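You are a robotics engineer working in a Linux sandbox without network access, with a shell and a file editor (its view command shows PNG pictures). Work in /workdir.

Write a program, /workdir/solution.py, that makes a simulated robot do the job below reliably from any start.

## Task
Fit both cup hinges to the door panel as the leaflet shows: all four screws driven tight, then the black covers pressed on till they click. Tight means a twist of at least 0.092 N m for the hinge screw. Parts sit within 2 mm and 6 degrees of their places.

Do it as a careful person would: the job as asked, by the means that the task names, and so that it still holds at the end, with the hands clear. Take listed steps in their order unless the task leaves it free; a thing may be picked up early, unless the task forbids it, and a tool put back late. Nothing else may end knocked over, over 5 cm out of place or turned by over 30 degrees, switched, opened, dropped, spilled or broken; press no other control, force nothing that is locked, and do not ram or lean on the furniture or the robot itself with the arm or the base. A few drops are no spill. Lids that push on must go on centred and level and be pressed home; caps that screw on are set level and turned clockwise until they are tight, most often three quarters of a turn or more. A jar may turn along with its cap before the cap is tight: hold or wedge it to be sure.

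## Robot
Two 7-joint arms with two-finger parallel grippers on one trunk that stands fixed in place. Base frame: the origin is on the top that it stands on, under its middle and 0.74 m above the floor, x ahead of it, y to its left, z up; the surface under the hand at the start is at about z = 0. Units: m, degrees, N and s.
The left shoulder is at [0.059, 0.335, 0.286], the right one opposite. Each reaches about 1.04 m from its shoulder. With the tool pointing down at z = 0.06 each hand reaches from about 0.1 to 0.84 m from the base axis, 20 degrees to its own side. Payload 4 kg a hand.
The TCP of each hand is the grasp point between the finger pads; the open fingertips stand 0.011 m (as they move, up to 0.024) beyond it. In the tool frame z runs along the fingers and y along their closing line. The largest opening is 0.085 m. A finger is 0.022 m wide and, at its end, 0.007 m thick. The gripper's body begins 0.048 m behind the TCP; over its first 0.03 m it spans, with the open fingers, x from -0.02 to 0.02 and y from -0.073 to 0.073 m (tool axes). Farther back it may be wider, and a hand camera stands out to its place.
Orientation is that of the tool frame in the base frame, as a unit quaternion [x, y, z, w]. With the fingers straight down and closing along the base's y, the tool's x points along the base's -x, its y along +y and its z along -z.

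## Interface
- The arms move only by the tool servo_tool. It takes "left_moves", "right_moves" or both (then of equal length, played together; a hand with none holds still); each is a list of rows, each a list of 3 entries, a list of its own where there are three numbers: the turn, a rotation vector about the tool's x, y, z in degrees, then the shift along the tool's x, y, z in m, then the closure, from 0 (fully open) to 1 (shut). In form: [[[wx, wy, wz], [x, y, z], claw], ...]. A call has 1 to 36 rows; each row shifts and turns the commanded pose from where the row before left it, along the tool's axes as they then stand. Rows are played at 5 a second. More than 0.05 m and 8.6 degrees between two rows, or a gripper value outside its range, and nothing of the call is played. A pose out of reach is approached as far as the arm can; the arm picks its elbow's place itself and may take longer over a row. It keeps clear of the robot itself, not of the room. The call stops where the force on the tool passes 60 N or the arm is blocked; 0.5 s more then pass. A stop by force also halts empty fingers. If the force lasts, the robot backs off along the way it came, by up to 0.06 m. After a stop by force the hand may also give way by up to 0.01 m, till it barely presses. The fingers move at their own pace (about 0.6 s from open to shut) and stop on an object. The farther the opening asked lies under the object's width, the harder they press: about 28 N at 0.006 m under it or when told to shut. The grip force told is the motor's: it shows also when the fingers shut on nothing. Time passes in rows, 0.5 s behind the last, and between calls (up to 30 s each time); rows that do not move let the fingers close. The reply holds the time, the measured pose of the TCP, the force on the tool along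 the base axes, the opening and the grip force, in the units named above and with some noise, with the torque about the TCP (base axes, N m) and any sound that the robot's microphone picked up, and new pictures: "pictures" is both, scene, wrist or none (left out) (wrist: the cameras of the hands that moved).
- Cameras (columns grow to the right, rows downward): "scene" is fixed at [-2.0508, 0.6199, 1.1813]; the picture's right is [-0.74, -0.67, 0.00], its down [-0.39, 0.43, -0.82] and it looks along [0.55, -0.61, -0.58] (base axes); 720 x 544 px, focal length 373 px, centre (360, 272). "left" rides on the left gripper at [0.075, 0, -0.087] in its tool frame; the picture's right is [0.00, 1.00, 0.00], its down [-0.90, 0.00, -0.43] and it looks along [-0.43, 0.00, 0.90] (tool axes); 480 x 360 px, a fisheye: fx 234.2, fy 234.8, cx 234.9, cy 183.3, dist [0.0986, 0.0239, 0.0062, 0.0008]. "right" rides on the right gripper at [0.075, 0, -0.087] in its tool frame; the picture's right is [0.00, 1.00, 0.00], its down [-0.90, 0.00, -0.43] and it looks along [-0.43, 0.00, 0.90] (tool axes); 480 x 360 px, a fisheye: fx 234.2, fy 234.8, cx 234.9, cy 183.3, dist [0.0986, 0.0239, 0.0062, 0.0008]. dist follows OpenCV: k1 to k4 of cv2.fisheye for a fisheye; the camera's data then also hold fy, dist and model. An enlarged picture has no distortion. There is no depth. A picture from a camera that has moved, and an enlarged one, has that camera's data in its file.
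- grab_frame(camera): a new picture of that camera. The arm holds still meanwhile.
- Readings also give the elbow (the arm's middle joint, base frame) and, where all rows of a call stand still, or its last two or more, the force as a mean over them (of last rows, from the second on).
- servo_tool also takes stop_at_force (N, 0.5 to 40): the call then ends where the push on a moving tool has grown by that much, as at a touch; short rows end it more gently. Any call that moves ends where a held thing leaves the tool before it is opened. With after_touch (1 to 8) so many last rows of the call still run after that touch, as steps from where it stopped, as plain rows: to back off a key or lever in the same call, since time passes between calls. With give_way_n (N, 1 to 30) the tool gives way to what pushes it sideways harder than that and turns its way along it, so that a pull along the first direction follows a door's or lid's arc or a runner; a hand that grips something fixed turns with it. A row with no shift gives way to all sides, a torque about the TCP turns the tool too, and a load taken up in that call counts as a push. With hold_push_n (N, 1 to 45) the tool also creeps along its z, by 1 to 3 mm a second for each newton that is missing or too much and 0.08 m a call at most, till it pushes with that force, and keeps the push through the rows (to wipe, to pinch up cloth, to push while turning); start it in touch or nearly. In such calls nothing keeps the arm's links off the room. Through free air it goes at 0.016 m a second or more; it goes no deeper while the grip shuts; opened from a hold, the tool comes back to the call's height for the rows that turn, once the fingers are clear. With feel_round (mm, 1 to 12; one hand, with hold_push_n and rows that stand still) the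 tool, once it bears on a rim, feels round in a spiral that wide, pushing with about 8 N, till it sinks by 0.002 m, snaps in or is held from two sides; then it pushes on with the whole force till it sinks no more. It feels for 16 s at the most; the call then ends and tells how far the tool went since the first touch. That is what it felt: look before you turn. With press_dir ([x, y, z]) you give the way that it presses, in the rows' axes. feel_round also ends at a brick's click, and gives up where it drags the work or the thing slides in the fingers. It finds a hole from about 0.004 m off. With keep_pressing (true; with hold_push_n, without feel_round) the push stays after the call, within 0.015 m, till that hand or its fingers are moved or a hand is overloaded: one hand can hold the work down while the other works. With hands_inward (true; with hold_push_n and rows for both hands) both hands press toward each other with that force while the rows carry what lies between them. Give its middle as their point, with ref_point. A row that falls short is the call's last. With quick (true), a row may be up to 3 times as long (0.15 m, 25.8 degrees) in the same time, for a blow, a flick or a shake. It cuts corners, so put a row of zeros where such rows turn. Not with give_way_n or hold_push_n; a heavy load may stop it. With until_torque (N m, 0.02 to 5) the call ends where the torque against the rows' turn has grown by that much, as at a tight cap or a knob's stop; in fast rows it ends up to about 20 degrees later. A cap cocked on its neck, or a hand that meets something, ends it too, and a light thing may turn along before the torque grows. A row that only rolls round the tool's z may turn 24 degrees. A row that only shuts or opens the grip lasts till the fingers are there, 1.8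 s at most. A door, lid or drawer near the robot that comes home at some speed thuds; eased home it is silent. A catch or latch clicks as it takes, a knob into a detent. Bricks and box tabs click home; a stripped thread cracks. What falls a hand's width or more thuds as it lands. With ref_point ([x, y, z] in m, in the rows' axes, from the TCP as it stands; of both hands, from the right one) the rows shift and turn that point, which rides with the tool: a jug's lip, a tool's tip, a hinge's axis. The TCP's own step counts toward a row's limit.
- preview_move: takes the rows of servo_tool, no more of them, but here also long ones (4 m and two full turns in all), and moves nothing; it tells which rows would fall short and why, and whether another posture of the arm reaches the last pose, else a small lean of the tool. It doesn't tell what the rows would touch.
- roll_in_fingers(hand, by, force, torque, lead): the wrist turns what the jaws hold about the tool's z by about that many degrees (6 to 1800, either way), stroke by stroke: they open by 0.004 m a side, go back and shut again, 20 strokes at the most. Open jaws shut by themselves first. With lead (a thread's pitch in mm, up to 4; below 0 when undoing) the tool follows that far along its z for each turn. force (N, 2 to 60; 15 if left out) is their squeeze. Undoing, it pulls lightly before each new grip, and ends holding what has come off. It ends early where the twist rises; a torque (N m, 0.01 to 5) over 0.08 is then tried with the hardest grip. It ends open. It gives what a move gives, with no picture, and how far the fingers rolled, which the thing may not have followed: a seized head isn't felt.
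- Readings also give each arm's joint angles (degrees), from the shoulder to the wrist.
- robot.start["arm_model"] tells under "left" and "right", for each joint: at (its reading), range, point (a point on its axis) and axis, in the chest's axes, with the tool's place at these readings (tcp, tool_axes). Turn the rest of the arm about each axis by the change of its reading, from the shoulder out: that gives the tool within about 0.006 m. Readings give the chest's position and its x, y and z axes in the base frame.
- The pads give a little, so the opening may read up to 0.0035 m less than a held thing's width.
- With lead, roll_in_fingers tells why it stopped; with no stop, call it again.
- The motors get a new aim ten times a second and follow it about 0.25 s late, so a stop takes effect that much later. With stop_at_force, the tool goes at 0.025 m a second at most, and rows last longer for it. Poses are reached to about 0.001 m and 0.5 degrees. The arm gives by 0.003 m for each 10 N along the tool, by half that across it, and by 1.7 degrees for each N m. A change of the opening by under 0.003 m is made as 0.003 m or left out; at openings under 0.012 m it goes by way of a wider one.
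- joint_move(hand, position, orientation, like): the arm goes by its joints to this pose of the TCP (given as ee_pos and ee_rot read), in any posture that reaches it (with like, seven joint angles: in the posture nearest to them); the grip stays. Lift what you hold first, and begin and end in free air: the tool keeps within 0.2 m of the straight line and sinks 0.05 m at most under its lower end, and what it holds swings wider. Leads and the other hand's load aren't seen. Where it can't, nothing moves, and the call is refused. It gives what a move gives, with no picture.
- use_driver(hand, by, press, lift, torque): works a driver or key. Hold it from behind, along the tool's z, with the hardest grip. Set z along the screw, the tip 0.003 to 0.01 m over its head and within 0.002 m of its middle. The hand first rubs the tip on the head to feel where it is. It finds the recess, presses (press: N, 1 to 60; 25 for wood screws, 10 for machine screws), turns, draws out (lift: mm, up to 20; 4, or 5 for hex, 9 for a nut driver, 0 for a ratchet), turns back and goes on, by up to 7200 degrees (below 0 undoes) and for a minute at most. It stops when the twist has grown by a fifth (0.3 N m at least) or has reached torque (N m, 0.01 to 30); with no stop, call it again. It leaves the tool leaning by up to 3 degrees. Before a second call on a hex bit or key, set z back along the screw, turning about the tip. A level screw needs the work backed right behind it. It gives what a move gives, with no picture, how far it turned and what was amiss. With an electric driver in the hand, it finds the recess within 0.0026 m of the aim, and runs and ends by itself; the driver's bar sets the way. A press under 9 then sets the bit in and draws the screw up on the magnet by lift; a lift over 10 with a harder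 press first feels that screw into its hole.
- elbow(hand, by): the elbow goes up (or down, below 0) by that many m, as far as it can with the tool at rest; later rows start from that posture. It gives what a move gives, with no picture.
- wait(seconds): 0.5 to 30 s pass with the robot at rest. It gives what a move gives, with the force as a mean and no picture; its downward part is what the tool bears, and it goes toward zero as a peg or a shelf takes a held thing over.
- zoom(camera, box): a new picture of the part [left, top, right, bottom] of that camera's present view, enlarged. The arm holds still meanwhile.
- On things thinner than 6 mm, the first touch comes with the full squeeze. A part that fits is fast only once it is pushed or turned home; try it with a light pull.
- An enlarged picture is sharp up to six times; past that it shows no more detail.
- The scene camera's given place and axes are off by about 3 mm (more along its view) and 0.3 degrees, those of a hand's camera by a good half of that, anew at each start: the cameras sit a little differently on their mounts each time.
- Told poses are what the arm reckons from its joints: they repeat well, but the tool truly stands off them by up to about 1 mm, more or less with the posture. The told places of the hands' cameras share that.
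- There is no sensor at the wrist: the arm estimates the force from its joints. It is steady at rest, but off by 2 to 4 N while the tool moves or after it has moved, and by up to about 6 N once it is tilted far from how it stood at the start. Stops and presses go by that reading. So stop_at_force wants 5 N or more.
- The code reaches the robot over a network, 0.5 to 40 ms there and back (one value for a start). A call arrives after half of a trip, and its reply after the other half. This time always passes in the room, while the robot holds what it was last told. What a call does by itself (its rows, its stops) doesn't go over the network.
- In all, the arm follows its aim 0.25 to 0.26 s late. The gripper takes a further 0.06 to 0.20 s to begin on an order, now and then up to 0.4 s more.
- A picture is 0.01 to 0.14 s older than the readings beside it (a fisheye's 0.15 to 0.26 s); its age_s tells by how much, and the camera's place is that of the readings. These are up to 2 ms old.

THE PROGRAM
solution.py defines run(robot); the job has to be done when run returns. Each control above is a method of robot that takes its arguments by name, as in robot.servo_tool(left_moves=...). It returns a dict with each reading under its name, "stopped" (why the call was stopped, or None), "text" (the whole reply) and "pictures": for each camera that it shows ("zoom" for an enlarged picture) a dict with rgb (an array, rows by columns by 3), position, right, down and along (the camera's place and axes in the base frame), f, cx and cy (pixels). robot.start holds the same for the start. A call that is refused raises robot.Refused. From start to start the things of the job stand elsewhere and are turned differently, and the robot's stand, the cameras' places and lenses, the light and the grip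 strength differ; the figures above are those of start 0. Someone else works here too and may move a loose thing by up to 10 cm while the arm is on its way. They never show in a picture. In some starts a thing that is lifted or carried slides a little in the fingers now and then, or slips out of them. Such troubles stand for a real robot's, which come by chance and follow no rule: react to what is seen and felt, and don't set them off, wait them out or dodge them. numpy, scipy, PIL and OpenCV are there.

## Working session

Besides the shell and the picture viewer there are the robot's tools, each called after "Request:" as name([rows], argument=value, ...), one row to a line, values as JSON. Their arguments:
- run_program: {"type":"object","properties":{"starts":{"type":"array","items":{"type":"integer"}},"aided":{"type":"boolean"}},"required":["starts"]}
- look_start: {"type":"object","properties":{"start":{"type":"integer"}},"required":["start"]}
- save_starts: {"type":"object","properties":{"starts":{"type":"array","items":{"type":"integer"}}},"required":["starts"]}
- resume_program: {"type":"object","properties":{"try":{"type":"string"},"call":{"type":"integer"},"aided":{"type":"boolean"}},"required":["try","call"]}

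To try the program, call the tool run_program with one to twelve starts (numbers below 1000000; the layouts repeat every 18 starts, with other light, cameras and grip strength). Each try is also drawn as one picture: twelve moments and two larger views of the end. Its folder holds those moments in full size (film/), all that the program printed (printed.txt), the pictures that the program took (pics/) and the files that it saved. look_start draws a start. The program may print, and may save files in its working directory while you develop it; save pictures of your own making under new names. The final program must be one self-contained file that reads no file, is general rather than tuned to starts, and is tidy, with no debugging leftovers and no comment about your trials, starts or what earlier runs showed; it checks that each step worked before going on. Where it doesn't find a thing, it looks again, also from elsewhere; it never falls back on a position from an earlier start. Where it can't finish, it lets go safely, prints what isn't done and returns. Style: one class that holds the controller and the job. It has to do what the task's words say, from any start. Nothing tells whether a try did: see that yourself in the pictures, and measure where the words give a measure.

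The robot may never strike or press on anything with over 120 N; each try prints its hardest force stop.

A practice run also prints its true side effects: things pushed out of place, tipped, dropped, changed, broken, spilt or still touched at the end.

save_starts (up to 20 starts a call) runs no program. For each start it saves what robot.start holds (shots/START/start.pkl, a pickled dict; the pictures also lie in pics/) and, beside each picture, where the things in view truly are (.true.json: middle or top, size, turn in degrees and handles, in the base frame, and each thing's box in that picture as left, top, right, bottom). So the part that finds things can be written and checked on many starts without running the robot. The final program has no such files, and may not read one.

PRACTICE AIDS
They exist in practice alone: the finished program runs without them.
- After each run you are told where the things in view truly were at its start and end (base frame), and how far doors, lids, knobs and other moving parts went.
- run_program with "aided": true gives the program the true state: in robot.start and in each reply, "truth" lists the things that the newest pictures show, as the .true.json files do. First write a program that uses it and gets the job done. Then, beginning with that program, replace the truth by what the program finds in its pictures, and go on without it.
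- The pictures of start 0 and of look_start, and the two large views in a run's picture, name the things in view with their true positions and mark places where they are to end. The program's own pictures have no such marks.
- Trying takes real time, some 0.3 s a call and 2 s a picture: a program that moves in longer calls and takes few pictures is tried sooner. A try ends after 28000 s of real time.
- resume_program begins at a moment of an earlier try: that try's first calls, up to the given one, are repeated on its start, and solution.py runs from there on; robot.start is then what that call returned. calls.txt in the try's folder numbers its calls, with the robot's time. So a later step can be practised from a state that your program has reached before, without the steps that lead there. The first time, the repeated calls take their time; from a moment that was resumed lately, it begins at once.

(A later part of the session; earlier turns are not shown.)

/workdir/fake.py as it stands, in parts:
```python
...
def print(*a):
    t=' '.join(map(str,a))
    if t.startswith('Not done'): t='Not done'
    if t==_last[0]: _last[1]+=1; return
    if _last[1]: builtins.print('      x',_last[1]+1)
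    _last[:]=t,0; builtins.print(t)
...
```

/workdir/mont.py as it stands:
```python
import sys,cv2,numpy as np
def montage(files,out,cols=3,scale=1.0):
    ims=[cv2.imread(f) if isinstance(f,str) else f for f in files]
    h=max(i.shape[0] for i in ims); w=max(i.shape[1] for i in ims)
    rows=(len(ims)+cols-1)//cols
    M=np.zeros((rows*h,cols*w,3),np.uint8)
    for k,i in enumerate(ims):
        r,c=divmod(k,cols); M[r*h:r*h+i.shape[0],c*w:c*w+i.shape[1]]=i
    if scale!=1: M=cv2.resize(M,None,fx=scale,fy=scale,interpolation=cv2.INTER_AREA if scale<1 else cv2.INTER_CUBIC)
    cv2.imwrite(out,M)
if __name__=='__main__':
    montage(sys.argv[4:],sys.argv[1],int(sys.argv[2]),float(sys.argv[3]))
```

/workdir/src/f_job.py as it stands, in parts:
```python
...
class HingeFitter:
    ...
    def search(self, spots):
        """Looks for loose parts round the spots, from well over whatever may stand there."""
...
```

```bash
cd /workdir && sed -n '255,300p;362,402p;472,515p' runs/043_start139/log.txt | grep -v "> locate\|> fetch\|> bring\|choose\|best_guess joined\|> release" | sed -e "s/('panel'[^)]*), //; s/('cover'[^)]*)//g; s/('block'[^)]*)//; s/('screwdriver'[^)]*)//; s/stopped in row.*turned None//" | cut -c1-250
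```

```text
 352.9 c213     fit v53 match SCREW (317.4 54.9 22.1|-31.0 79.0 -0.0) 0.24 from (317.6 56.3 22.1|0.0 79.0 0.0)
 352.9 c213     fit v53 match joined (321.0 52.7 32.1|3.4 0.0 0.0) 0.08 from (311.6 56.3 32.1|0.0 0.0 0.0)
 352.9 c213     fit v53 match joined (311.8 58.4 19.8|169.3 0.0 180.0) 0.10 from (311.6 56.3 19.8|180.0 0.0 180.0)
 352.9 c213     glitter 0.462
 356.9 c215     feel False (330.3 46.9 41.6|-31 62) F [0.4, -0.4, 2.2] load None
 359.3 c217     shut to 0.0092 (331.1 47.3 39.9|-31 62)
 361.1 c218     hold True (-8.4 0.0 22.0|180.0 -17.0 180.0) off (0.4 0.0 -0.3|0.0 0.0 0.0) open 0.0092 grip 29.3
 367.9 c222     at r (423.6 105.7 74.7|-4 -17) J [71, 45, 21, 90, 0, 38, 119]
 367.9 c223     view 54 [('hinge', 446, 52, 44, -94.0, 3), ('hinge', 456, 221, 44, -94.0, 3), ('screw', 436, 106, 51, -165.0, 3), ('screw', 124, 57, 14, -91.0, 79), ('screw', 216, -92, 3, 155.0, 79), ('screw', 433, 30, 26, -136.0, 0), , , , ]
 367.9 c223     fit v54 best_guess SCREW (438.1 104.7 55.4|-4.1 -0.2 2.1) 0.28 from 
 367.9 c223     hold True (-8.2 -0.0 22.7|-180.0 -17.0 -178.0) off (0.4 -0.0 -1.0|-0.0 0.0 2.0) open 0.0092 grip 29.6
 367.9 c224     view 55 [('hinge', 446, 52, 44, -94.0, 3), ('hinge', 456, 221, 44, -94.0, 3), ('screw', 436, 106, 51, -165.0, 3), ('screw', 124, 57, 14, -91.0, 79), ('screw', 216, -92, 3, 155.0, 79), ('screw', 433, 30, 26, -136.0, 0), , , , ]
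 367.9 c225     view 56 [('hinge', 446, 52, 44, -94.0, 3), ('hinge', 456, 221, 44, -94.0, 3), ('screw', 436, 106, 51, -165.0, 3), ('screw', 124, 57, 14, -91.0, 79), ('screw', 216, -92, 3, 155.0, 79), ('screw', 433, 30, 26, -136.0, 0), , , , ]
 367.9 c225     fit v56 refine joined (373.3 141.2 -1.2|-3.9 0.0 0.0) 0.42 from (372.2 141.8 0.0|-3.9 0.0 0.0)
 367.9 c225     fit v56 refine joined (373.9 142.2 -0.5|-4.5 0.0 0.0) 0.54 from (372.6 141.6 -0.5|-3.9 0.0 0.0)
 372.2 c227     feel False (423.0 75.7 54.4|-5 -17) F [0.7, 1.0, 2.0] load (437.3 73.8 35.0|-4.7 0.3 -0.0)
 373.3 c228     hover True (422.6 76.5 54.6|-5 -17) F [0.7, 0.5, 1.3] load (436.9 74.6 35.2|-4.7 0.3 -0.0)
 375.4 c229     * servo_tool stop:  (422.3 76.6 52.7|-5 -17) F [0.1, 0.3, 2.6] T [-0.22, 0.25, 0.05] open 0.0087
 376.5 c230     feel True (422.4 76.6 52.7|-5 -17) F [0.2, 0.3, 2.3] load (436.7 74.7 33.3|-4.7 0.3 -0.0)
 378.2 c231  !! TROUBLE in insert : the screw did not go in
 378.2 c231  > stand_screw r the left screw of the right hinge
 382.4 c235     at r (424.9 106.9 75.2|-4 -17) J [72, 46, 22, 88, 1, 42, 118]
 382.4 c236     view 57 [('hinge', 445, 52, 44, -94.0, 3), ('hinge', 456, 221, 44, -94.0, 3), ('screw', 437, 106, 51, -166.0, 1), ('screw', 124, 57, 14, -91.0, 79), ('screw', 216, -92, 3, 155.0, 79), ('screw', 433, 30, 26, -136.0, 0), , , , ]
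 382.4 c236     fit v57 best_guess SCREW (439.4 105.0 55.9|-4.4 -0.2 -0.4) 0.28 from 
 382.4 c236     hold True (-8.2 -0.0 22.7|-180.0 -17.0 -178.2) off (0.4 -0.0 -1.1|-0.0 0.0 1.8) open 0.0087 grip 29.5
 382.4 c237     view 58 [('hinge', 445, 52, 44, -94.0, 3), ('hinge', 456, 221, 44, -94.0, 3), ('screw', 437, 106, 51, -166.0, 1), ('screw', 124, 57, 14, -91.0, 79), ('screw', 216, -92, 3, 155.0, 79), ('screw', 433, 30, 26, -136.0, 0), , , , ]
 382.4 c238     view 59 [('hinge', 445, 52, 44, -94.0, 3), ('hinge', 456, 221, 44, -94.0, 3), ('screw', 437, 106, 51, -166.0, 1), ('screw', 124, 57, 14, -91.0, 79), ('screw', 216, -92, 3, 155.0, 79), ('screw', 433, 30, 26, -136.0, 0), , , , ]
 382.4 c238     fit v59 refine joined (373.3 141.1 -1.3|-3.7 0.0 0.0) 0.42 from (372.0 141.8 0.0|-3.6 0.0 0.0)
 382.4 c238     fit v59 refine joined (373.7 142.2 -0.5|-4.4 0.0 0.0) 0.53 from (372.5 141.5 -0.5|-3.6 0.0 0.0)
 386.8 c240     feel False (422.4 76.0 55.1|-4 -17) F [2.5, -0.8, 2.4] load (436.8 74.3 35.7|-4.4 0.1 0.0)
 390.2 c243     hover True (422.5 76.7 54.9|-4 -17) F [0.2, 0.0, 2.9] load (436.9 75.0 35.5|-4.4 0.1 0.0)
 392.1 c244     * servo_tool stop:  (422.0 76.5 52.5|-4 -17) F [1.4, -1.0, 3.9] T [0.03, 0.48, -0.03] open 0.0087
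 393.2 c245     feel True (422.1 76.6 52.5|-4 -17) F [1.5, -1.1, 3.5] load (436.5 74.9 33.1|-4.4 0.1 0.0)
 394.9 c246  !! TROUBLE in insert : the screw did not go in
 394.9 c246  > start_afresh r
 459.4 c279     feel False (334.3 219.7 43.9|-61 54) F [-0.4, -1.7, 4.1] load None
 474.0 c291     shut to 0.0092 (335.0 220.0 42.6|-61 54)
 475.7 c292     hold True (-8.7 0.0 21.9|180.0 -25.0 180.0) off (0.6 0.0 0.0|0.0 0.0 0.0) open 0.0092 grip 29.5
 480.0 c294     at r (406.2 60.7 73.9|-34 -26) J [36, 57, -49, 89, 68, 76, 38]
 480.0 c295     view 66 [('hinge', 445, 52, 44, -94.0, 3), ('hinge', 456, 221, 44, -94.0, 3), ('screw', 420, 53, 52, 158.0, 4), ('screw', 124, 57, 14, -91.0, 79), ('screw', 216, -92, 3, 155.0, 79), ('screw', 433, 30, 26, -136.0, 0), , , , ]
 480.0 c295     fit v66 best_guess SCREW (420.7 51.1 57.1|-34.2 -0.6 0.7) 0.24 from 
 480.0 c295     hold True (-8.4 0.1 22.6|-180.0 -25.0 -179.6) off (0.6 0.1 -0.8|-0.0 0.0 0.4) open 0.0092 grip 30.1
 480.0 c296     view 67 [('hinge', 445, 52, 44, -94.0, 3), ('hinge', 456, 221, 44, -94.0, 3), ('screw', 420, 53, 52, 158.0, 4), ('screw', 124, 57, 14, -91.0, 79), ('screw', 216, -92, 3, 155.0, 79), ('screw', 433, 30, 26, -136.0, 0), , , , ]
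 480.0 c297     view 68 [('hinge', 445, 52, 44, -94.0, 3), ('hinge', 456, 221, 44, -94.0, 3), ('screw', 420, 53, 52, 158.0, 4), ('screw', 124, 57, 14, -91.0, 79), ('screw', 216, -92, 3, 155.0, 79), ('screw', 433, 30, 26, -136.0, 0), , , , ]
 480.0 c297     fit v68 refine joined (371.4 139.5 -0.7|-3.1 0.0 0.0) 0.44 from (370.4 139.8 0.0|-2.9 0.0 0.0)
 480.0 c297     fit v68 refine joined (372.8 141.1 -0.3|-4.1 0.0 0.0) 0.49 from (370.8 139.7 -0.3|-2.9 0.0 0.0)
 484.3 c299     feel False (421.1 83.3 53.0|-34 -25) F [0.1, -0.5, 3.4] load (435.2 73.6 36.0|-34.2 0.2 -0.2)
 496.8 c310     hover True (422.9 83.3 52.5|-34 -25) F [0.8, 2.1, 4.4] load (437.1 73.7 35.5|-34.2 0.1 0.3)
 498.9 c311     * servo_tool stop:  (422.4 83.3 50.5|-34 -25) F [0.0, 0.7, 4.8] T [-0.01, 0.44, 0.05] open 0.0092
 500.1 c312     feel True (422.5 83.3 50.5|-34 -25) F [0.1, 0.8, 4.5] load (436.7 73.7 33.5|-34.2 0.1 0.3)
 501.8 c313  !! TROUBLE in insert : the screw did not go in
 501.8 c313  > stand_screw r the left screw of the right hinge
 505.9 c317     at r (404.9 59.1 72.9|-34 -25) J [36, 57, -49, 88, 67, 76, 39]
 505.9 c318     view 69 [('hinge', 445, 52, 44, -94.0, 3), ('hinge', 456, 221, 44, -94.0, 3), ('screw', 418, 52, 51, 159.0, 3), ('screw', 124, 57, 14, -91.0, 79), ('screw', 216, -92, 3, 155.0, 79), ('screw', 433, 30, 26, -136.0, 0), , , ]
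 505.9 c318     fit v69 best_guess SCREW (419.2 49.5 56.0|-33.9 -0.2 -0.1) 0.24 from 
 505.9 c318     hold True (-8.4 0.1 22.6|-180.0 -25.0 -179.6) off (0.6 0.1 -0.7|-0.0 0.0 0.4) open 0.0092 grip 29.5
 505.9 c319     view 70 [('hinge', 445, 52, 44, -94.0, 3), ('hinge', 456, 221, 44, -94.0, 3), ('screw', 418, 52, 51, 159.0, 3), ('screw', 124, 57, 14, -91.0, 79), ('screw', 216, -92, 3, 155.0, 79), ('screw', 433, 30, 26, -136.0, 0), , , ]
 505.9 c320     view 71 [('hinge', 445, 52, 44, -94.0, 3), ('hinge', 456, 221, 44, -94.0, 3), ('screw', 418, 52, 51, 159.0, 3), ('screw', 124, 57, 14, -91.0, 79), ('screw', 216, -92, 3, 155.0, 79), ('screw', 433, 30, 26, -136.0, 0), , , ]
 505.9 c320     fit v71 refine joined (371.8 139.7 -1.0|-3.3 0.0 0.0) 0.47 from (370.4 140.4 0.0|-3.1 0.0 0.0)
 505.9 c320     fit v71 refine joined (372.8 141.5 -0.4|-4.3 0.0 0.0) 0.48 from (371.0 140.1 -0.4|-3.1 0.0 0.0)
 510.4 c322     feel False (421.0 83.4 51.9|-34 -25) F [0.0, 0.3, 3.8] load (435.2 73.6 35.0|-34.5 -0.2 -0.1)
 516.1 c327     hover True (421.1 83.5 52.5|-34 -25) F [1.8, 0.6, 1.7] load (435.3 74.0 35.5|-34.0 0.3 0.1)
 518.0 c328     * servo_tool stop:  (420.9 83.8 50.9|-34 -25) F [1.4, 0.1, 2.3] T [-0.11, 0.34, 0.01] open 0.0087
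 519.1 c329     feel True (420.9 83.8 50.9|-34 -25) F [1.3, 0.2, 2.0] load (435.1 74.3 33.9|-34.0 0.3 0.1)
 520.9 c330  !! TROUBLE in insert : the screw did not go in
 600.3 c369     feel False (346.5 71.0 44.1|118 54) F [-0.3, 1.2, 5.0] load None
 602.8 c371     shut to 0.0087 (345.8 70.5 41.4|118 54)
 604.5 c372     hold True (-8.0 0.0 21.5|180.0 -25.0 180.0) off (-0.2 0.0 0.1|0.0 0.0 0.0) open 0.0087 grip 29.8
 615.1 c376     at r (405.5 58.4 71.8|-34 -25) J [35, 58, -51, 89, 68, 77, 38]
 615.1 c377     view 78 [('hinge', 445, 52, 44, -94.0, 3), ('hinge', 456, 221, 44, -94.0, 3), ('screw', 420, 50, 49, 164.0, 1), ('screw', 124, 57, 14, -91.0, 79), ('screw', 216, -92, 3, 155.0, 79), ('screw', 433, 30, 26, -136.0, 0), , , ]
 615.1 c377     fit v78 best_guess SCREW (419.0 49.3 55.5|-33.8 0.4 1.6) 0.29 from 
 615.1 c377     hold True (-8.0 0.0 21.6|180.0 -25.0 -178.3) off (-0.2 0.0 -0.0|0.0 -0.0 1.7) open 0.0087 grip 29.3
 615.1 c378     view 79 [('hinge', 445, 52, 44, -94.0, 3), ('hinge', 456, 221, 44, -94.0, 3), ('screw', 420, 50, 49, 164.0, 1), ('screw', 124, 57, 14, -91.0, 79), ('screw', 216, -92, 3, 155.0, 79), ('screw', 433, 30, 26, -136.0, 0), , , ]
 615.1 c379     view 80 [('hinge', 445, 52, 44, -94.0, 3), ('hinge', 456, 221, 44, -94.0, 3), ('screw', 420, 50, 49, 164.0, 1), ('screw', 124, 57, 14, -91.0, 79), ('screw', 216, -92, 3, 155.0, 79), ('screw', 433, 30, 26, -136.0, 0), , , ]
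 615.1 c379     fit v80 refine joined (371.4 139.5 -0.6|-3.0 0.0 0.0) 0.46 from (370.6 139.9 0.0|-3.0 0.0 0.0)
 615.1 c379     fit v80 refine joined (372.9 141.3 -0.2|-4.1 0.0 0.0) 0.48 from (370.9 139.7 -0.2|-3.0 0.0 0.0)
 619.3 c381     feel False (423.7 83.2 52.9|-34 -25) F [0.4, 0.2, 2.0] load (437.0 73.6 36.7|-34.4 -0.0 0.2)
 622.7 c384     hover True (423.7 83.0 51.6|-34 -25) F [-0.2, -0.1, 1.6] load (437.0 73.5 35.4|-33.9 0.0 0.2)
 624.6 c385     * servo_tool stop:  (423.3 83.2 50.9|-34 -25) F [0.0, 0.5, 1.8] T [-0.13, 0.29, -0.05] open 0.0087
 625.7 c386     feel True (423.6 83.1 51.2|-34 -25) F [0.1, 0.3, 2.0] load (436.9 73.6 35.0|-33.9 0.0 0.2)
 627.4 c387  !! TROUBLE in insert : the screw did not go in
 627.4 c387  > stand_screw r the left screw of the right hinge
 631.6 c391     at r (406.3 58.8 71.7|-34 -25) J [36, 58, -49, 87, 66, 78, 41]
 631.6 c392     view 81 [('hinge', 446, 52, 44, -95.0, 3), ('hinge', 456, 221, 44, -94.0, 3), ('screw', 421, 50, 49, 164.0, 1), ('screw', 124, 57, 14, -91.0, 79), ('screw', 216, -92, 3, 155.0, 79), ('screw', 433, 30, 26, -136.0, 0), , , ]
 631.6 c392     fit v81 best_guess SCREW (419.6 49.1 55.6|-34.3 -0.2 -0.2) 0.28 from 
 631.6 c392     hold True (-8.0 0.0 21.6|-180.0 -25.0 -178.3) off (-0.2 0.0 -0.0|-0.0 0.0 1.7) open 0.0087 grip 29.8
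 631.6 c393     view 82 [('hinge', 446, 52, 44, -95.0, 3), ('hinge', 456, 221, 44, -94.0, 3), ('screw', 420, 50, 49, 164.0, 1), ('screw', 124, 57, 14, -91.0, 79), ('screw', 216, -92, 3, 155.0, 79), ('screw', 433, 30, 26, -136.0, 0), , , ]
 631.6 c394     view 83 [('hinge', 446, 52, 44, -95.0, 3), ('hinge', 456, 221, 44, -94.0, 3), ('screw', 420, 50, 49, 164.0, 1), ('screw', 124, 57, 14, -91.0, 79), ('screw', 216, -92, 3, 155.0, 79), ('screw', 433, 30, 26, -136.0, 0), , , ]
 631.6 c394     fit v83 refine joined (372.3 139.5 -0.8|-3.3 0.0 0.0) 0.44 from (371.1 139.9 0.0|-3.0 0.0 0.0)
 631.6 c394     fit v83 refine joined (374.9 142.4 -0.3|-5.3 0.0 0.0) 0.48 from (371.6 139.8 -0.3|-3.0 0.0 0.0)
 636.1 c396     feel False (423.8 83.9 51.5|-35 -25) F [0.9, 1.0, 3.2] load (436.9 74.1 35.3|-35.0 -0.1 -0.2)
 637.2 c397     hover True (424.2 83.8 52.5|-36 -25) F [0.9, -0.2, 1.8] load (437.1 73.9 36.2|-35.6 0.4 -0.1)
 639.6 c398     * servo_tool stop:  (423.7 83.8 48.2|-36 -25) F [1.1, 1.7, 3.2] T [-0.21, 0.36, -0.04] open 0.0087
 640.7 c399     feel True (423.6 83.9 48.2|-36 -25) F [0.7, 1.6, 3.2] load (436.6 74.1 31.9|-35.6 0.2 0.3)
 645.7 c403     view 84 [('hinge', 447, 52, 44, -92.0, 3), ('hinge', 456, 222, 44, -94.0, 3), ('screw', 437, 75, 25, 174.0, 0), ('screw', 124, 57, 14, -91.0, 79), ('screw', 216, -92, 3, 155.0, 79), ('screw', 434, 30, 26, -135.0, 0), , , ]
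 645.7 c404     view 85 [('hinge', 447, 52, 44, -92.0, 3), ('hinge', 456, 222, 44, -94.0, 3), ('screw', 437, 75, 25, 174.0, 0), ('screw', 124, 57, 14, -91.0, 79), ('screw', 216, -92, 3, 155.0, 79), ('screw', 434, 30, 26, -135.0, 0), , , ]
```

```bash
cd /workdir && cat > pokes.py <<'E'
import re,glob,sys,numpy as np
num=r'(-?[\d.]+)'
rows=[]
for f in sorted(sum([glob.glob(f'runs/{p}*/log.txt') for p in sys.argv[1:]],[])):
    L=open(f).read().split('\n'); step=None; run=f.split('/')[1]
    for i,l in enumerate(L):
        m=re.search(r' > (\w+) (\w) ',l)
        if m: step=m.group(1)
        if step!='stand_screw': continue
        if 'shut to' in l: op=float(l.split('shut to')[1].split()[0]); sz=l
        if '> locate_load' in l:
            try:
                tr=eval(L[i+1].split(None,4)[4]); m=re.search(r'SCREW \(%s %s %s\|%s'%(num,num,num,num),L[i+2]); b=np.array(list(map(float,m.groups())))
                t=min([np.array(x[1:4]) for x in tr if x[0]=='screw'],key=lambda p:np.linalg.norm(p-b[:3])); d=t-b[:3]+[0,0,6.4]
                h=np.array([np.cos(np.radians(b[3])),np.sin(np.radians(b[3]))]); dh=d[:2]@h; ds=d[:2]@[-h[1],h[0]]
            except Exception as e: dh=ds=np.nan; d=np.full(3,np.nan)
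        m=re.search(r'refine joined \(%s %s %s\|'%(num,num,num),l)
        if m: pz=float(m.group(3))
        if 'hover True' in l:
            k=next((k for k in range(i+1,i+4) if ' feel ' in L[k]),None)
            m=re.search(r'\|%s %s\) F \[(.*)\] load \(%s %s %s\|(\S+) (\S+)'%(num,num,num,num,num),L[k]) if k else None
            if not m or abs(float(m.group(8)))>20: continue
            ok='TROUBLE' not in L[k+1]
            rows.append((run,ok,float(m.group(6))-pz,dh,ds,d[2],op*1000,float(m.group(2)),pz,float(m.group(3).split(',')[2])))
print(len(rows),sum(r[1] for r in rows))
for r in rows:
    if not r[1]: print(r[0],' '.join('%6.1f'%x for x in r[2:]))
a=np.array([r[2:] for r in rows if r[1]]); print('ok mean',np.nanmedian(a,0).round(2),'sd',np.nanstd(a,0).round(2)); print(np.histogram(a[:,0],np.arange(28,35,.5)))
E
echo "z-pz, dh, ds, dz, open, pitch, pz, Fz"; python pokes.py 035 037 041 043
```

```text
z-pz, dh, ds, dz, open, pitch, pz, FzTraceback (most recent call last):
  File "/workdir/pokes.py", line 24, in <module>
    rows.append((run,ok,float(m.group(6))-pz,dh,ds,d[2],op*1000,float(m.group(2)),pz,float(m.group(3).split(',')[2])))
                                                        ^^
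NameError: name 'op' is not defined. Did you mean: 'np'?
```

```bash
cd /workdir && sed -i "s/^rows=\[\]/rows=[]; op=np.nan/" pokes.py && echo "z-pz, dh, ds, dz, open, pitch, pz, Fz"; python pokes.py 035 037 041 043
```

```text
z-pz, dh, ds, dz, open, pitch, pz, Fz
218 193
035_start100   34.8   -1.1   -0.7    0.3    nan  -25.0   -0.3    0.0
035_start107   33.7    0.7   -0.8    0.7    nan  -17.0   -0.4    0.6
035_start91   33.4    0.2   -0.1    0.3    nan  -25.0    0.4   -0.3
035_start97   35.3   -0.8    0.1   -0.1    nan  -25.0   -0.1    0.3
035_start97   33.7   -1.0    0.3   -0.6    nan  -25.0   -0.1   -0.4
035_start99   33.4   -3.1   -0.5    2.0    nan  -25.0   -0.1    2.0
035_start99   33.7   -3.1    0.0    2.0    nan  -25.0   -0.1    1.7
037_start108   33.9   -1.2    0.0    0.7    8.7  -17.0    0.1    0.7
037_start108   34.4   -0.4    0.3    0.8    8.7  -17.0    0.1    1.8
037_start111   36.0    0.2   -1.2   -1.6    9.0  -17.0    0.5    2.0
037_start118   33.9   -1.8    0.1    1.5    8.8  -17.0   -0.2    0.0
037_start121   35.1    0.0    0.1    0.6    8.8  -17.0   -0.2    0.9
037_start122   33.5   -0.7    0.2   -0.6    8.8  -17.0    0.0   -2.8
037_start123   33.7    0.4   -0.5   -0.7    8.8  -17.0    0.0    0.4
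041_start131   33.3   -1.1    1.0   -0.4    9.0  -17.0   -0.1    1.0
041_start135   33.1   -0.6    0.6    0.2    8.7  -25.0   -0.2    2.7
043_start138   34.5   -0.6   -0.5    0.2    8.9  -17.0    0.4    1.1
043_start139   33.8   -2.2    1.1    2.0    9.2  -17.0   -0.5    2.3
043_start139   33.6   -2.5    0.8    1.5    9.2  -17.0   -0.5    3.5
043_start139   33.8   -1.6    1.2    1.3    9.2  -25.0   -0.3    4.5
043_start139   34.3   -2.4    1.4    1.4    9.2  -25.0   -0.4    2.0
043_start139   35.2    0.4    1.1   -0.1    8.7  -25.0   -0.2    2.0
043_start139   33.4   -2.4    1.2    1.4    8.7  -17.0   -0.3    0.9
043_start139   33.5   -2.1    0.5    2.0    8.7  -17.0   -0.8    1.8
043_start140   33.2   -0.7   -0.2    0.9    8.8  -17.0   -0.1    0.5
ok mean [ 3.18e+01 -7.00e-01  3.00e-02  2.00e-01  8.80e+00 -1.70e+01  0.00e+00
  7.00e-01] sd [1.94 0.6  0.49 0.47 4.98 7.04 0.24 1.38]
(array([ 0,  0,  0,  0,  1,  4, 37, 82, 55, 10,  0,  0,  0]), array([28. , 28.5, 29. , 29.5, 30. , 30.5, 31. , 31.5, 32. , 32.5, 33. ,
       33.5, 34. , 34.5]))
```

```bash
cd /workdir && cat > pokes2.py <<'E'
import re,glob,sys,numpy as np
num=r'(-?[\d.]+)'
rows=[]
for f in sorted(sum([glob.glob(f'runs/{p}*/log.txt') for p in sys.argv[1:]],[])):
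    L=open(f).read().split('\n'); step=None; run=f.split('/')[1]; fresh=False
    for i,l in enumerate(L):
        m=re.search(r' > (\w+) (\w) ',l)
        if m: step=m.group(1)
        if step!='stand_screw': continue
        if 'shut to' in l and 'hold True' in L[i+1]:
            op=float(l.split('shut to')[1].split()[0]); m=re.search(r'\|%s %s\)'%(num,num),l); pitch=float(m.group(2))
            m=re.search(r'off \(%s %s %s'%(num,num,num),L[i+1]); off=np.array(list(map(float,m.groups())))
            took=float(l.split()[0])-float(L[i-1].split()[0]); fresh=pitch>50; F=re.search(r'F \[(.*)\]',L[i-1]); F=float(F.group(1).split(',')[2]) if F else np.nan
        if '> locate_load' in l and fresh:
            fresh=False
            tr=eval(L[i+1].split(None,4)[4]); m=re.search(r'SCREW \(%s %s %s\|%s'%(num,num,num,num),L[i+2]); b=np.array(list(map(float,m.groups())))
            t=min([np.array(x[1:4]) for x in tr if x[0]=='screw'] or [np.zeros(3)],key=lambda p:np.linalg.norm(p-b[:3])); d=t-b[:3]+[0,0,6.4]
            h=np.array([np.cos(np.radians(b[3])),np.sin(np.radians(b[3]))]); dh=d[:2]@h
            if abs(dh)<6: rows.append((off[0],took,F,op*1000,pitch,dh,d[2]))
a=np.array(rows); print(len(a))
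for lo,hi in ((-2,-.5),(-.5,-.25),(-.25,0),(0,.25),(.25,.5),(.5,2)):
    s=a[(a[:,0]>=lo)&(a[:,0]<hi)]
    if len(s): print(lo,hi,len(s),np.nanmean(s,0).round(2),'sd',s[:,5:].std(0).round(2))
for lo,hi in ((0,3),(3,6),(6,10),(10,13),(13,30)):
    s=a[(a[:,1]>=lo)&(a[:,1]<hi)]
    if len(s): print('t',lo,hi,len(s),np.nanmean(s,0).round(2),'sd',s[:,5:].std(0).round(2))
for lo,hi in ((0,8.75),(8.75,8.95),(8.95,10)):
    s=a[(a[:,3]>=lo)&(a[:,3]<hi)]
    if len(s): print('op',lo,hi,len(s),np.nanmean(s,0).round(2),'sd',s[:,5:].std(0).round(2))
E
echo "offx took F open pitch dh dz"; python pokes2.py 037 041 043
```

```text
offx took F open pitch dh dz
149
-2 -0.5 3 [-0.7  13.83  0.23  8.9  59.33  0.08  0.23] sd [0.9  0.26]
-0.5 -0.25 21 [-0.36  7.94  1.15  8.79 59.33 -0.51  0.16] sd [0.55 0.55]
-0.25 0 41 [-0.15  6.46  1.41  8.8  58.78 -0.67  0.08] sd [0.63 0.51]
0 0.25 53 [ 0.09  6.65  0.75  8.78 59.75 -0.71  0.23] sd [0.6  0.57]
0.25 0.5 14 [ 0.33  6.05  0.89  8.84 59.71 -1.04  0.6 ] sd [0.54 0.62]
0.5 2 17 [ 0.61  6.21  0.75  8.78 60.18 -0.85  0.46] sd [0.63 0.48]
t 0 3 50 [ 0.09  2.57  0.89  8.79 59.46 -0.62  0.18] sd [0.62 0.6 ]
t 3 6 31 [ 3.000e-02  4.430e+00  8.700e-01  8.790e+00  5.994e+01 -6.700e-01
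  3.300e-01] sd [0.66 0.48]
t 6 10 25 [ 4.000e-02  7.810e+00  7.700e-01  8.800e+00  5.944e+01 -8.700e-01
  2.700e-01] sd [0.47 0.51]
t 10 13 15 [-5.000e-02  1.119e+01  1.740e+00  8.780e+00  6.093e+01 -5.700e-01
  2.600e-01] sd [0.58 0.62]
t 13 30 28 [-0.06 13.82  1.1   8.81 58.18 -0.8   0.21] sd [0.72 0.58]
op 0 8.75 61 [ 0.06  7.    0.75  8.69 59.1  -0.74  0.35] sd [0.6 0.5]
op 8.75 8.95 71 [-2.000e-02  6.400e+00  1.130e+00  8.830e+00  5.986e+01 -5.500e-01
  1.700e-01] sd [0.59 0.53]
op 8.95 10 17 [ 0.06  7.89  1.25  9.04 59.12 -1.22  0.12] sd [0.62 0.79]
```

```bash
cd /workdir && sed -n '500,570p' runs/043_start137/log.txt | grep -v "> locate\|> fetch\|> bring\|best_guess joined\|> release\| view \|fit v\|glitter" | cut -c1-200; sed -n '425,475p' runs/043_start146/log.txt | grep -v "> locate\|> fetch\|> bring\|best_guess joined\|> release\| view \|fit v\|glitter" | cut -c1-200
```

```text
 600.7 c372     feel False (345.2 -26.1 45.4|-60 20) F [1.3, 0.4, 0.6] load (345.4 -26.5 22.2|120.1 78.9 -0.3)
 604.0 c374  >>> look_at r
 604.0 c374     choose 302 finite 302 -> ('right', np.float64(0.11), ['(370.7 -72.8 75.3|-60 17)']) 0.2s
 606.1 c376     at r (370.3 -73.3 75.1|-60 17) J [22, 34, -6, 114, -24, 35, 113]
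 606.1 c377     choose 16 finite 16 -> ('right', np.float64(3.39), ['(336.9 -16.4 71.4|124 54)', '(389.1 141.8 72.1|7 -25)']) 1.3s
 606.1 c377  >>> take r 
 620.9 c382     at r (337.1 -15.6 71.4|124 54) J [92, 61, 30, 87, 17, 71, -135]
 625.0 c385     feel False (337.3 -16.0 43.6|124 54) F [1.5, 1.7, 1.1] load None
 627.6 c387     shut to 0.0089 (337.5 -15.6 41.4|125 54)
 629.3 c388     hold True (-8.1 0.0 21.8|180.0 -25.0 180.0) off (-0.1 0.0 -0.1|0.0 0.0 0.0) open 0.0089 grip 38.6
 629.3 c388     choose 6 finite 6 -> None 1.6s
 629.3 c388     choose 6 finite 6 -> None 1.4s
 629.3 c388  !! TROUBLE in bring : no way to bring the screw was found
 629.3 c388  > stand_screw r the left screw of the left hinge
 629.3 c388     choose 6 finite 6 -> None 1.4s
 629.3 c388     choose 6 finite 6 -> None 1.6s
 629.3 c388  !! TROUBLE in bring : no way to bring the screw was found
 629.3 c388  > stand_screw r the left screw of the left hinge
 629.3 c388     choose 6 finite 6 -> None 2.1s
 629.3 c388     choose 6 finite 6 -> None 2.9s
 629.3 c388  !! TROUBLE in bring : no way to bring the screw was found
 629.3 c388  > stand_screw r the left screw of the left hinge
 629.3 c388     choose 6 finite 6 -> None 2.0s
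 629.3 c388     choose 6 finite 6 -> None 5.2s
 629.3 c388  !! TROUBLE in bring : no way to bring the screw was found
 629.3 c388  > start_afresh r
 629.3 c388  >> put_aside r
 629.3 c388  >>> set_down r
 629.3 c388     choose 36 finite 36 -> ('right', np.float64(2.45), ['(303.3 -18.1 71.3|90 54)']) 2.0s
 644.7 c390     at r (303.1 -17.5 71.4|90 54) J [81, 67, 31, 69, -1, 96, -145]
 648.1 c392     feel False (304.5 -18.8 45.2|90 54) F [1.7, 2.5, 0.9] load (304.5 -31.8 25.9|90.2 79.3 0.0)
 649.2 c393     hover True (304.1 -17.7 45.1|90 54) F [0.8, 3.0, -0.1] load (303.9 -30.4 25.7|91.1 78.6 1.5)
 651.2 c394     feel False (304.4 -17.6 41.1|90 54) F [0.2, 1.0, 2.4] load (304.2 -30.4 21.7|91.1 78.7 1.5)
 654.6 c396  >> park r
 662.8 c399     at r (263.6 -628.4 351.3|125 0) J [68, -45, 69, 93, 43, 103, -50]
 666.7 c400     * joint_move stop:  heard: None turned None (262.1 -628.5 349.8|125 0) F [1.0, -0.2, 0.0] T [-0.01, 0.24, -0.01] open 0.0207
 666.7 c400  > stand_screw r the left screw of the left hinge
 666.7 c400  >>> look_at r
 668.0 c401     * elbow stop:  heard: None turned None (262.2 -628.4 350.1|125 0) F [1.1, -0.1, 0.2] T [-0.03, 0.26, -0.01] open 0.0207
 668.0 c401     choose 303 finite 303 -> ('right', np.float64(1.44), ['(280.6 4.2 75.3|120 17)']) 0.5s
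 677.1 c404     at r (281.5 3.7 75.1|120 17) J [81, 38, 21, 105, 2, 48, -124]
 677.1 c405     choose 28 finite 28 -> None 1.5s
 569.0 c355     screw seat (-1.1 -0.3 14.3|0.0 0.0 0.0)
 569.0 c355  > stand_screw l the left screw of the left hinge
 569.0 c355  >>> look_at l
 569.0 c355     choose 119 finite 119 -> ('right', np.float64(1.89), ['(149.6 -15.8 57.8|0 17)']) 0.3s
 569.0 c355  >>>> park l
 577.9 c358     at l (264.6 630.0 349.4|-125 -0) J [-105, 49, -111, 90, -133, -106, 126]
 580.3 c359     * elbow stop:  heard: None turned None (264.8 629.8 349.6|-125 -0) F [-0.5, -0.3, -0.9] T [0.36, -0.04, 0.2] open 0.0156
 580.3 c359  !! TROUBLE in park : joint_move was refused: it found no way there; nothing moved
 580.3 c359  > stand_screw l the left screw of the left hinge
 580.3 c359  >>> look_at l
 581.9 c360     * elbow stop:  heard: None turned None (264.7 629.8 349.6|-125 -0) F [0.2, -0.2, -0.6] T [0.4, -0.16, 0.02] open 0.0156
 581.9 c360     choose 119 finite 119 -> ('right', np.float64(2.05), ['(149.6 -15.8 57.8|0 17)']) 0.7s
 581.9 c360  >>>> park l
 581.9 c361     at l (264.7 629.8 349.6|-125 -0) J [-93, 11, -45, 90, -172, -83, 172]
 583.4 c362     * elbow stop:  heard: None turned None (264.7 629.8 349.6|-125 -0) F [0.2, -0.3, -0.8] T [0.39, -0.17, 0.02] open 0.0156
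 583.4 c362  !! TROUBLE in park : joint_move was refused: it found no way there; nothing moved
 583.4 c362  > stand_screw l the left screw of the left hinge
 583.4 c362  >>> look_at l
 584.5 c363     * elbow stop:  heard: None turned None (264.7 629.8 349.6|-125 -0) F [0.3, -0.4, -0.7] T [0.41, -0.14, 0.02] open 0.0156
 584.5 c363     choose 119 finite 119 -> ('right', np.float64(1.91), ['(149.6 -15.8 57.8|0 17)']) 0.6s
 584.5 c363  >>>> park l
 584.5 c364     at l (264.7 629.8 349.6|-125 -0) J [-93, 11, -45, 90, -172, -83, 172]
 585.7 c365     * elbow stop:  heard: None turned None (264.7 629.9 349.6|-125 -0) F [0.2, -0.2, -0.6] T [0.39, -0.15, 0.02] open 0.0156
 596.2 c366     * joint_move stop:  heard: None turned None (264.3 629.8 350.0|-125 -0) F [-0.3, -0.9, -0.9] T [0.34, -0.2, 0.08] open 0.0156
 605.8 c369     at r (149.5 -15.3 57.9|0 17) J [38, 38, -31, 121, 6, 33, 111]
 608.2 c371     * elbow stop:  heard: None turned None (150.0 -15.2 57.9|0 17) F [0.1, -2.4, -0.2] T [0.54, 0.09, -0.07] open 0.0367
 608.2 c371     choose 13 finite 13 -> ('right', np.float64(3.56), ['(110.4 0.2 51.7|61 62)', '(402.6 146.0 74.4|1 -17)']) 1.2s
 608.2 c371  >>> take r 
 613.2 c374     at r (110.8 0.1 51.6|61 62) J [62, 71, -20, 70, 2, 101, 160]
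```

```bash
cd /workdir && cat lib.py | head -60; grep " at l " runs/043_start146/log.txt | tail -22 | head -14 | cut -c1-120
```

```text
import glob,pickle,time,json,os,sys
for f in sorted(glob.glob('/workdir/src/[a-m]_*.py')): exec(compile(open(f).read(),f,'exec'))
from mont import montage
np.set_printoptions(precision=4,suppress=True,linewidth=170)
HINGE1, HINGE2, HINGE3, HINGE4, HINGE5, HINGE6 = HINGES[1:]
def old(run,n): return as_view(pickle.load(open(glob.glob(f'runs/{run}*/v{n:03d}_*.pkl')[0],'rb'))['pic'])
def draw(view,items,scale=2,others=(),text=''):
    im=cv2.resize(view.rgb[...,::-1],None,fx=scale,fy=scale,interpolation=cv2.INTER_CUBIC)
    for k,(m,f) in enumerate(items):
        p,_,_=outline(m,f,view,others)
        for u in (project(view,apply(f,p))+0.5)*scale-0.5:
            if abs(u).max()<5000: cv2.circle(im,(int(u[0]*16),int(u[1]*16)),12,(0,255,0),-1,cv2.LINE_AA,4)
    cv2.putText(im,text,(3,14),0,0.5,(0,255,255),1)
    return im
def desc(f): return (f[:3,3]*1000).round(2).tolist(), Rotation.from_matrix(f[:3,:3]).as_euler('ZYX',degrees=True).round(1).tolist()
def rec(run): return pickle.load(open(glob.glob(f'runs/{run}*/views.pkl')[0],'rb'))
def ground(v,z,px=(240,240)):
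    d=v.frame[:3,:3]@np.array([*((np.array(px)-v.centre)/v.focus),1]); return v.frame[:3,3]+d*(z-v.frame[2,3])/d[2]
def truth(V,name):
    return list({tuple(t['centre']):t for v in V for t in v['truth'] if t['name'].startswith(name)}.values())
def loadpk(path):
    out=[]
    with open(path,'rb') as f:
        while True:
            try: out.append(pickle.load(f))
            except EOFError: return out
def rundir(run): return sorted(glob.glob(f'/workdir/runs/{run}*'))[0]
def views(run):
    R={r['n']:r for r in loadpk(rundir(run)+'/views.pk')}
    return R
def V_(r,mask=True,load=False):
    front=[(fingers(round(r['opening']/MM)),r['tool'])] if mask else []
    if load and r['load']: front.append((globals()[r['load']],r['tool']@r['hold']))
    return as_view({**r['pic'],'rgb':cv2.imdecode(r['pic']['rgb'],1)[...,::-1]},r['cam'] if 'cam' in r else told_camera(r['pic'])@placed(r['offset']),front)
RUNS=lambda p:[d[len('/workdir/runs/'):] for d in sorted(glob.glob('/workdir/runs/'+p+'*'))]
def job_at(r,drop=()):
    """A HingeFitter without a robot that knows what the run knew at a view."""
    g=globals()
    j=HingeFitter.__new__(HingeFitter); j.things=[]; j.mirages=[]; j.missed_at=[]; j.load=None; j.setbacks=0
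    j.cups=[Item(seat=placed((x*MM,y*MM,CUP_FLOOR)),hinge=None) for x,y in CUPS]; j.holes=[Item(cup=c,y=y,screw=None) for c in j.cups for y in HOLES_Y]
    for m,f,s in r['things']:
        if m in drop and s is None: continue
        t=j.add(g[m],f); t.seat=s
        if m=='PANEL': j.panel=t
        if m=='WALL': j.wall=t
        if m=='HINGE' and s is not None: j.cups[int(s[1,3]>0)].hinge=t
    return j
 400.4 c243     at l (301.3 -19.7 73.8|-150 0) J [47, 35, -12, 109, 12, 37, -96]
 412.5 c251     at l (275.2 -62.2 74.5|-120 17) J [73, 42, 5, 94, 12, 55, -137]
 428.9 c258     at l (316.4 -12.5 69.8|27 62) J [-4, 78, -54, 83, 2, 70, 117]
 454.7 c278     at l (403.7 36.1 73.8|2 -17) J [32, 36, -25, 115, 57, 34, 78]
 475.4 c296     at l (175.7 -158.8 55.6|30 17) J [42, 50, -40, 97, 21, 39, 64]
 490.9 c301     at l (137.0 -180.2 55.4|-12 0) J [78, 45, -5, 90, 5, 46, 107]
 513.2 c319     at l (338.7 -29.2 73.5|60 0) J [60, 37, 12, 103, -11, 41, 78]
 525.4 c327     at l (361.6 15.6 74.7|60 17) J [32, 35, -4, 110, -25, 36, 106]
 540.1 c333     at l (332.8 -41.2 72.4|-120 54) J [93, 68, 37, 71, 8, 83, -129]
 555.7 c341     at l (400.8 99.7 73.2|1 -25) J [81, 36, 46, 132, -69, 8, -159]
 577.9 c358     at l (264.6 630.0 349.4|-125 -0) J [-105, 49, -111, 90, -133, -106, 126]
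 581.9 c361     at l (264.7 629.8 349.6|-125 -0) J [-93, 11, -45, 90, -172, -83, 172]
 584.5 c364     at l (264.7 629.8 349.6|-125 -0) J [-93, 11, -45, 90, -172, -83, 172]
 675.8 c420     at l (433.6 281.9 295.2|-180 -0) J [-15, 12, -27, 96, 6, 73, -14]
```

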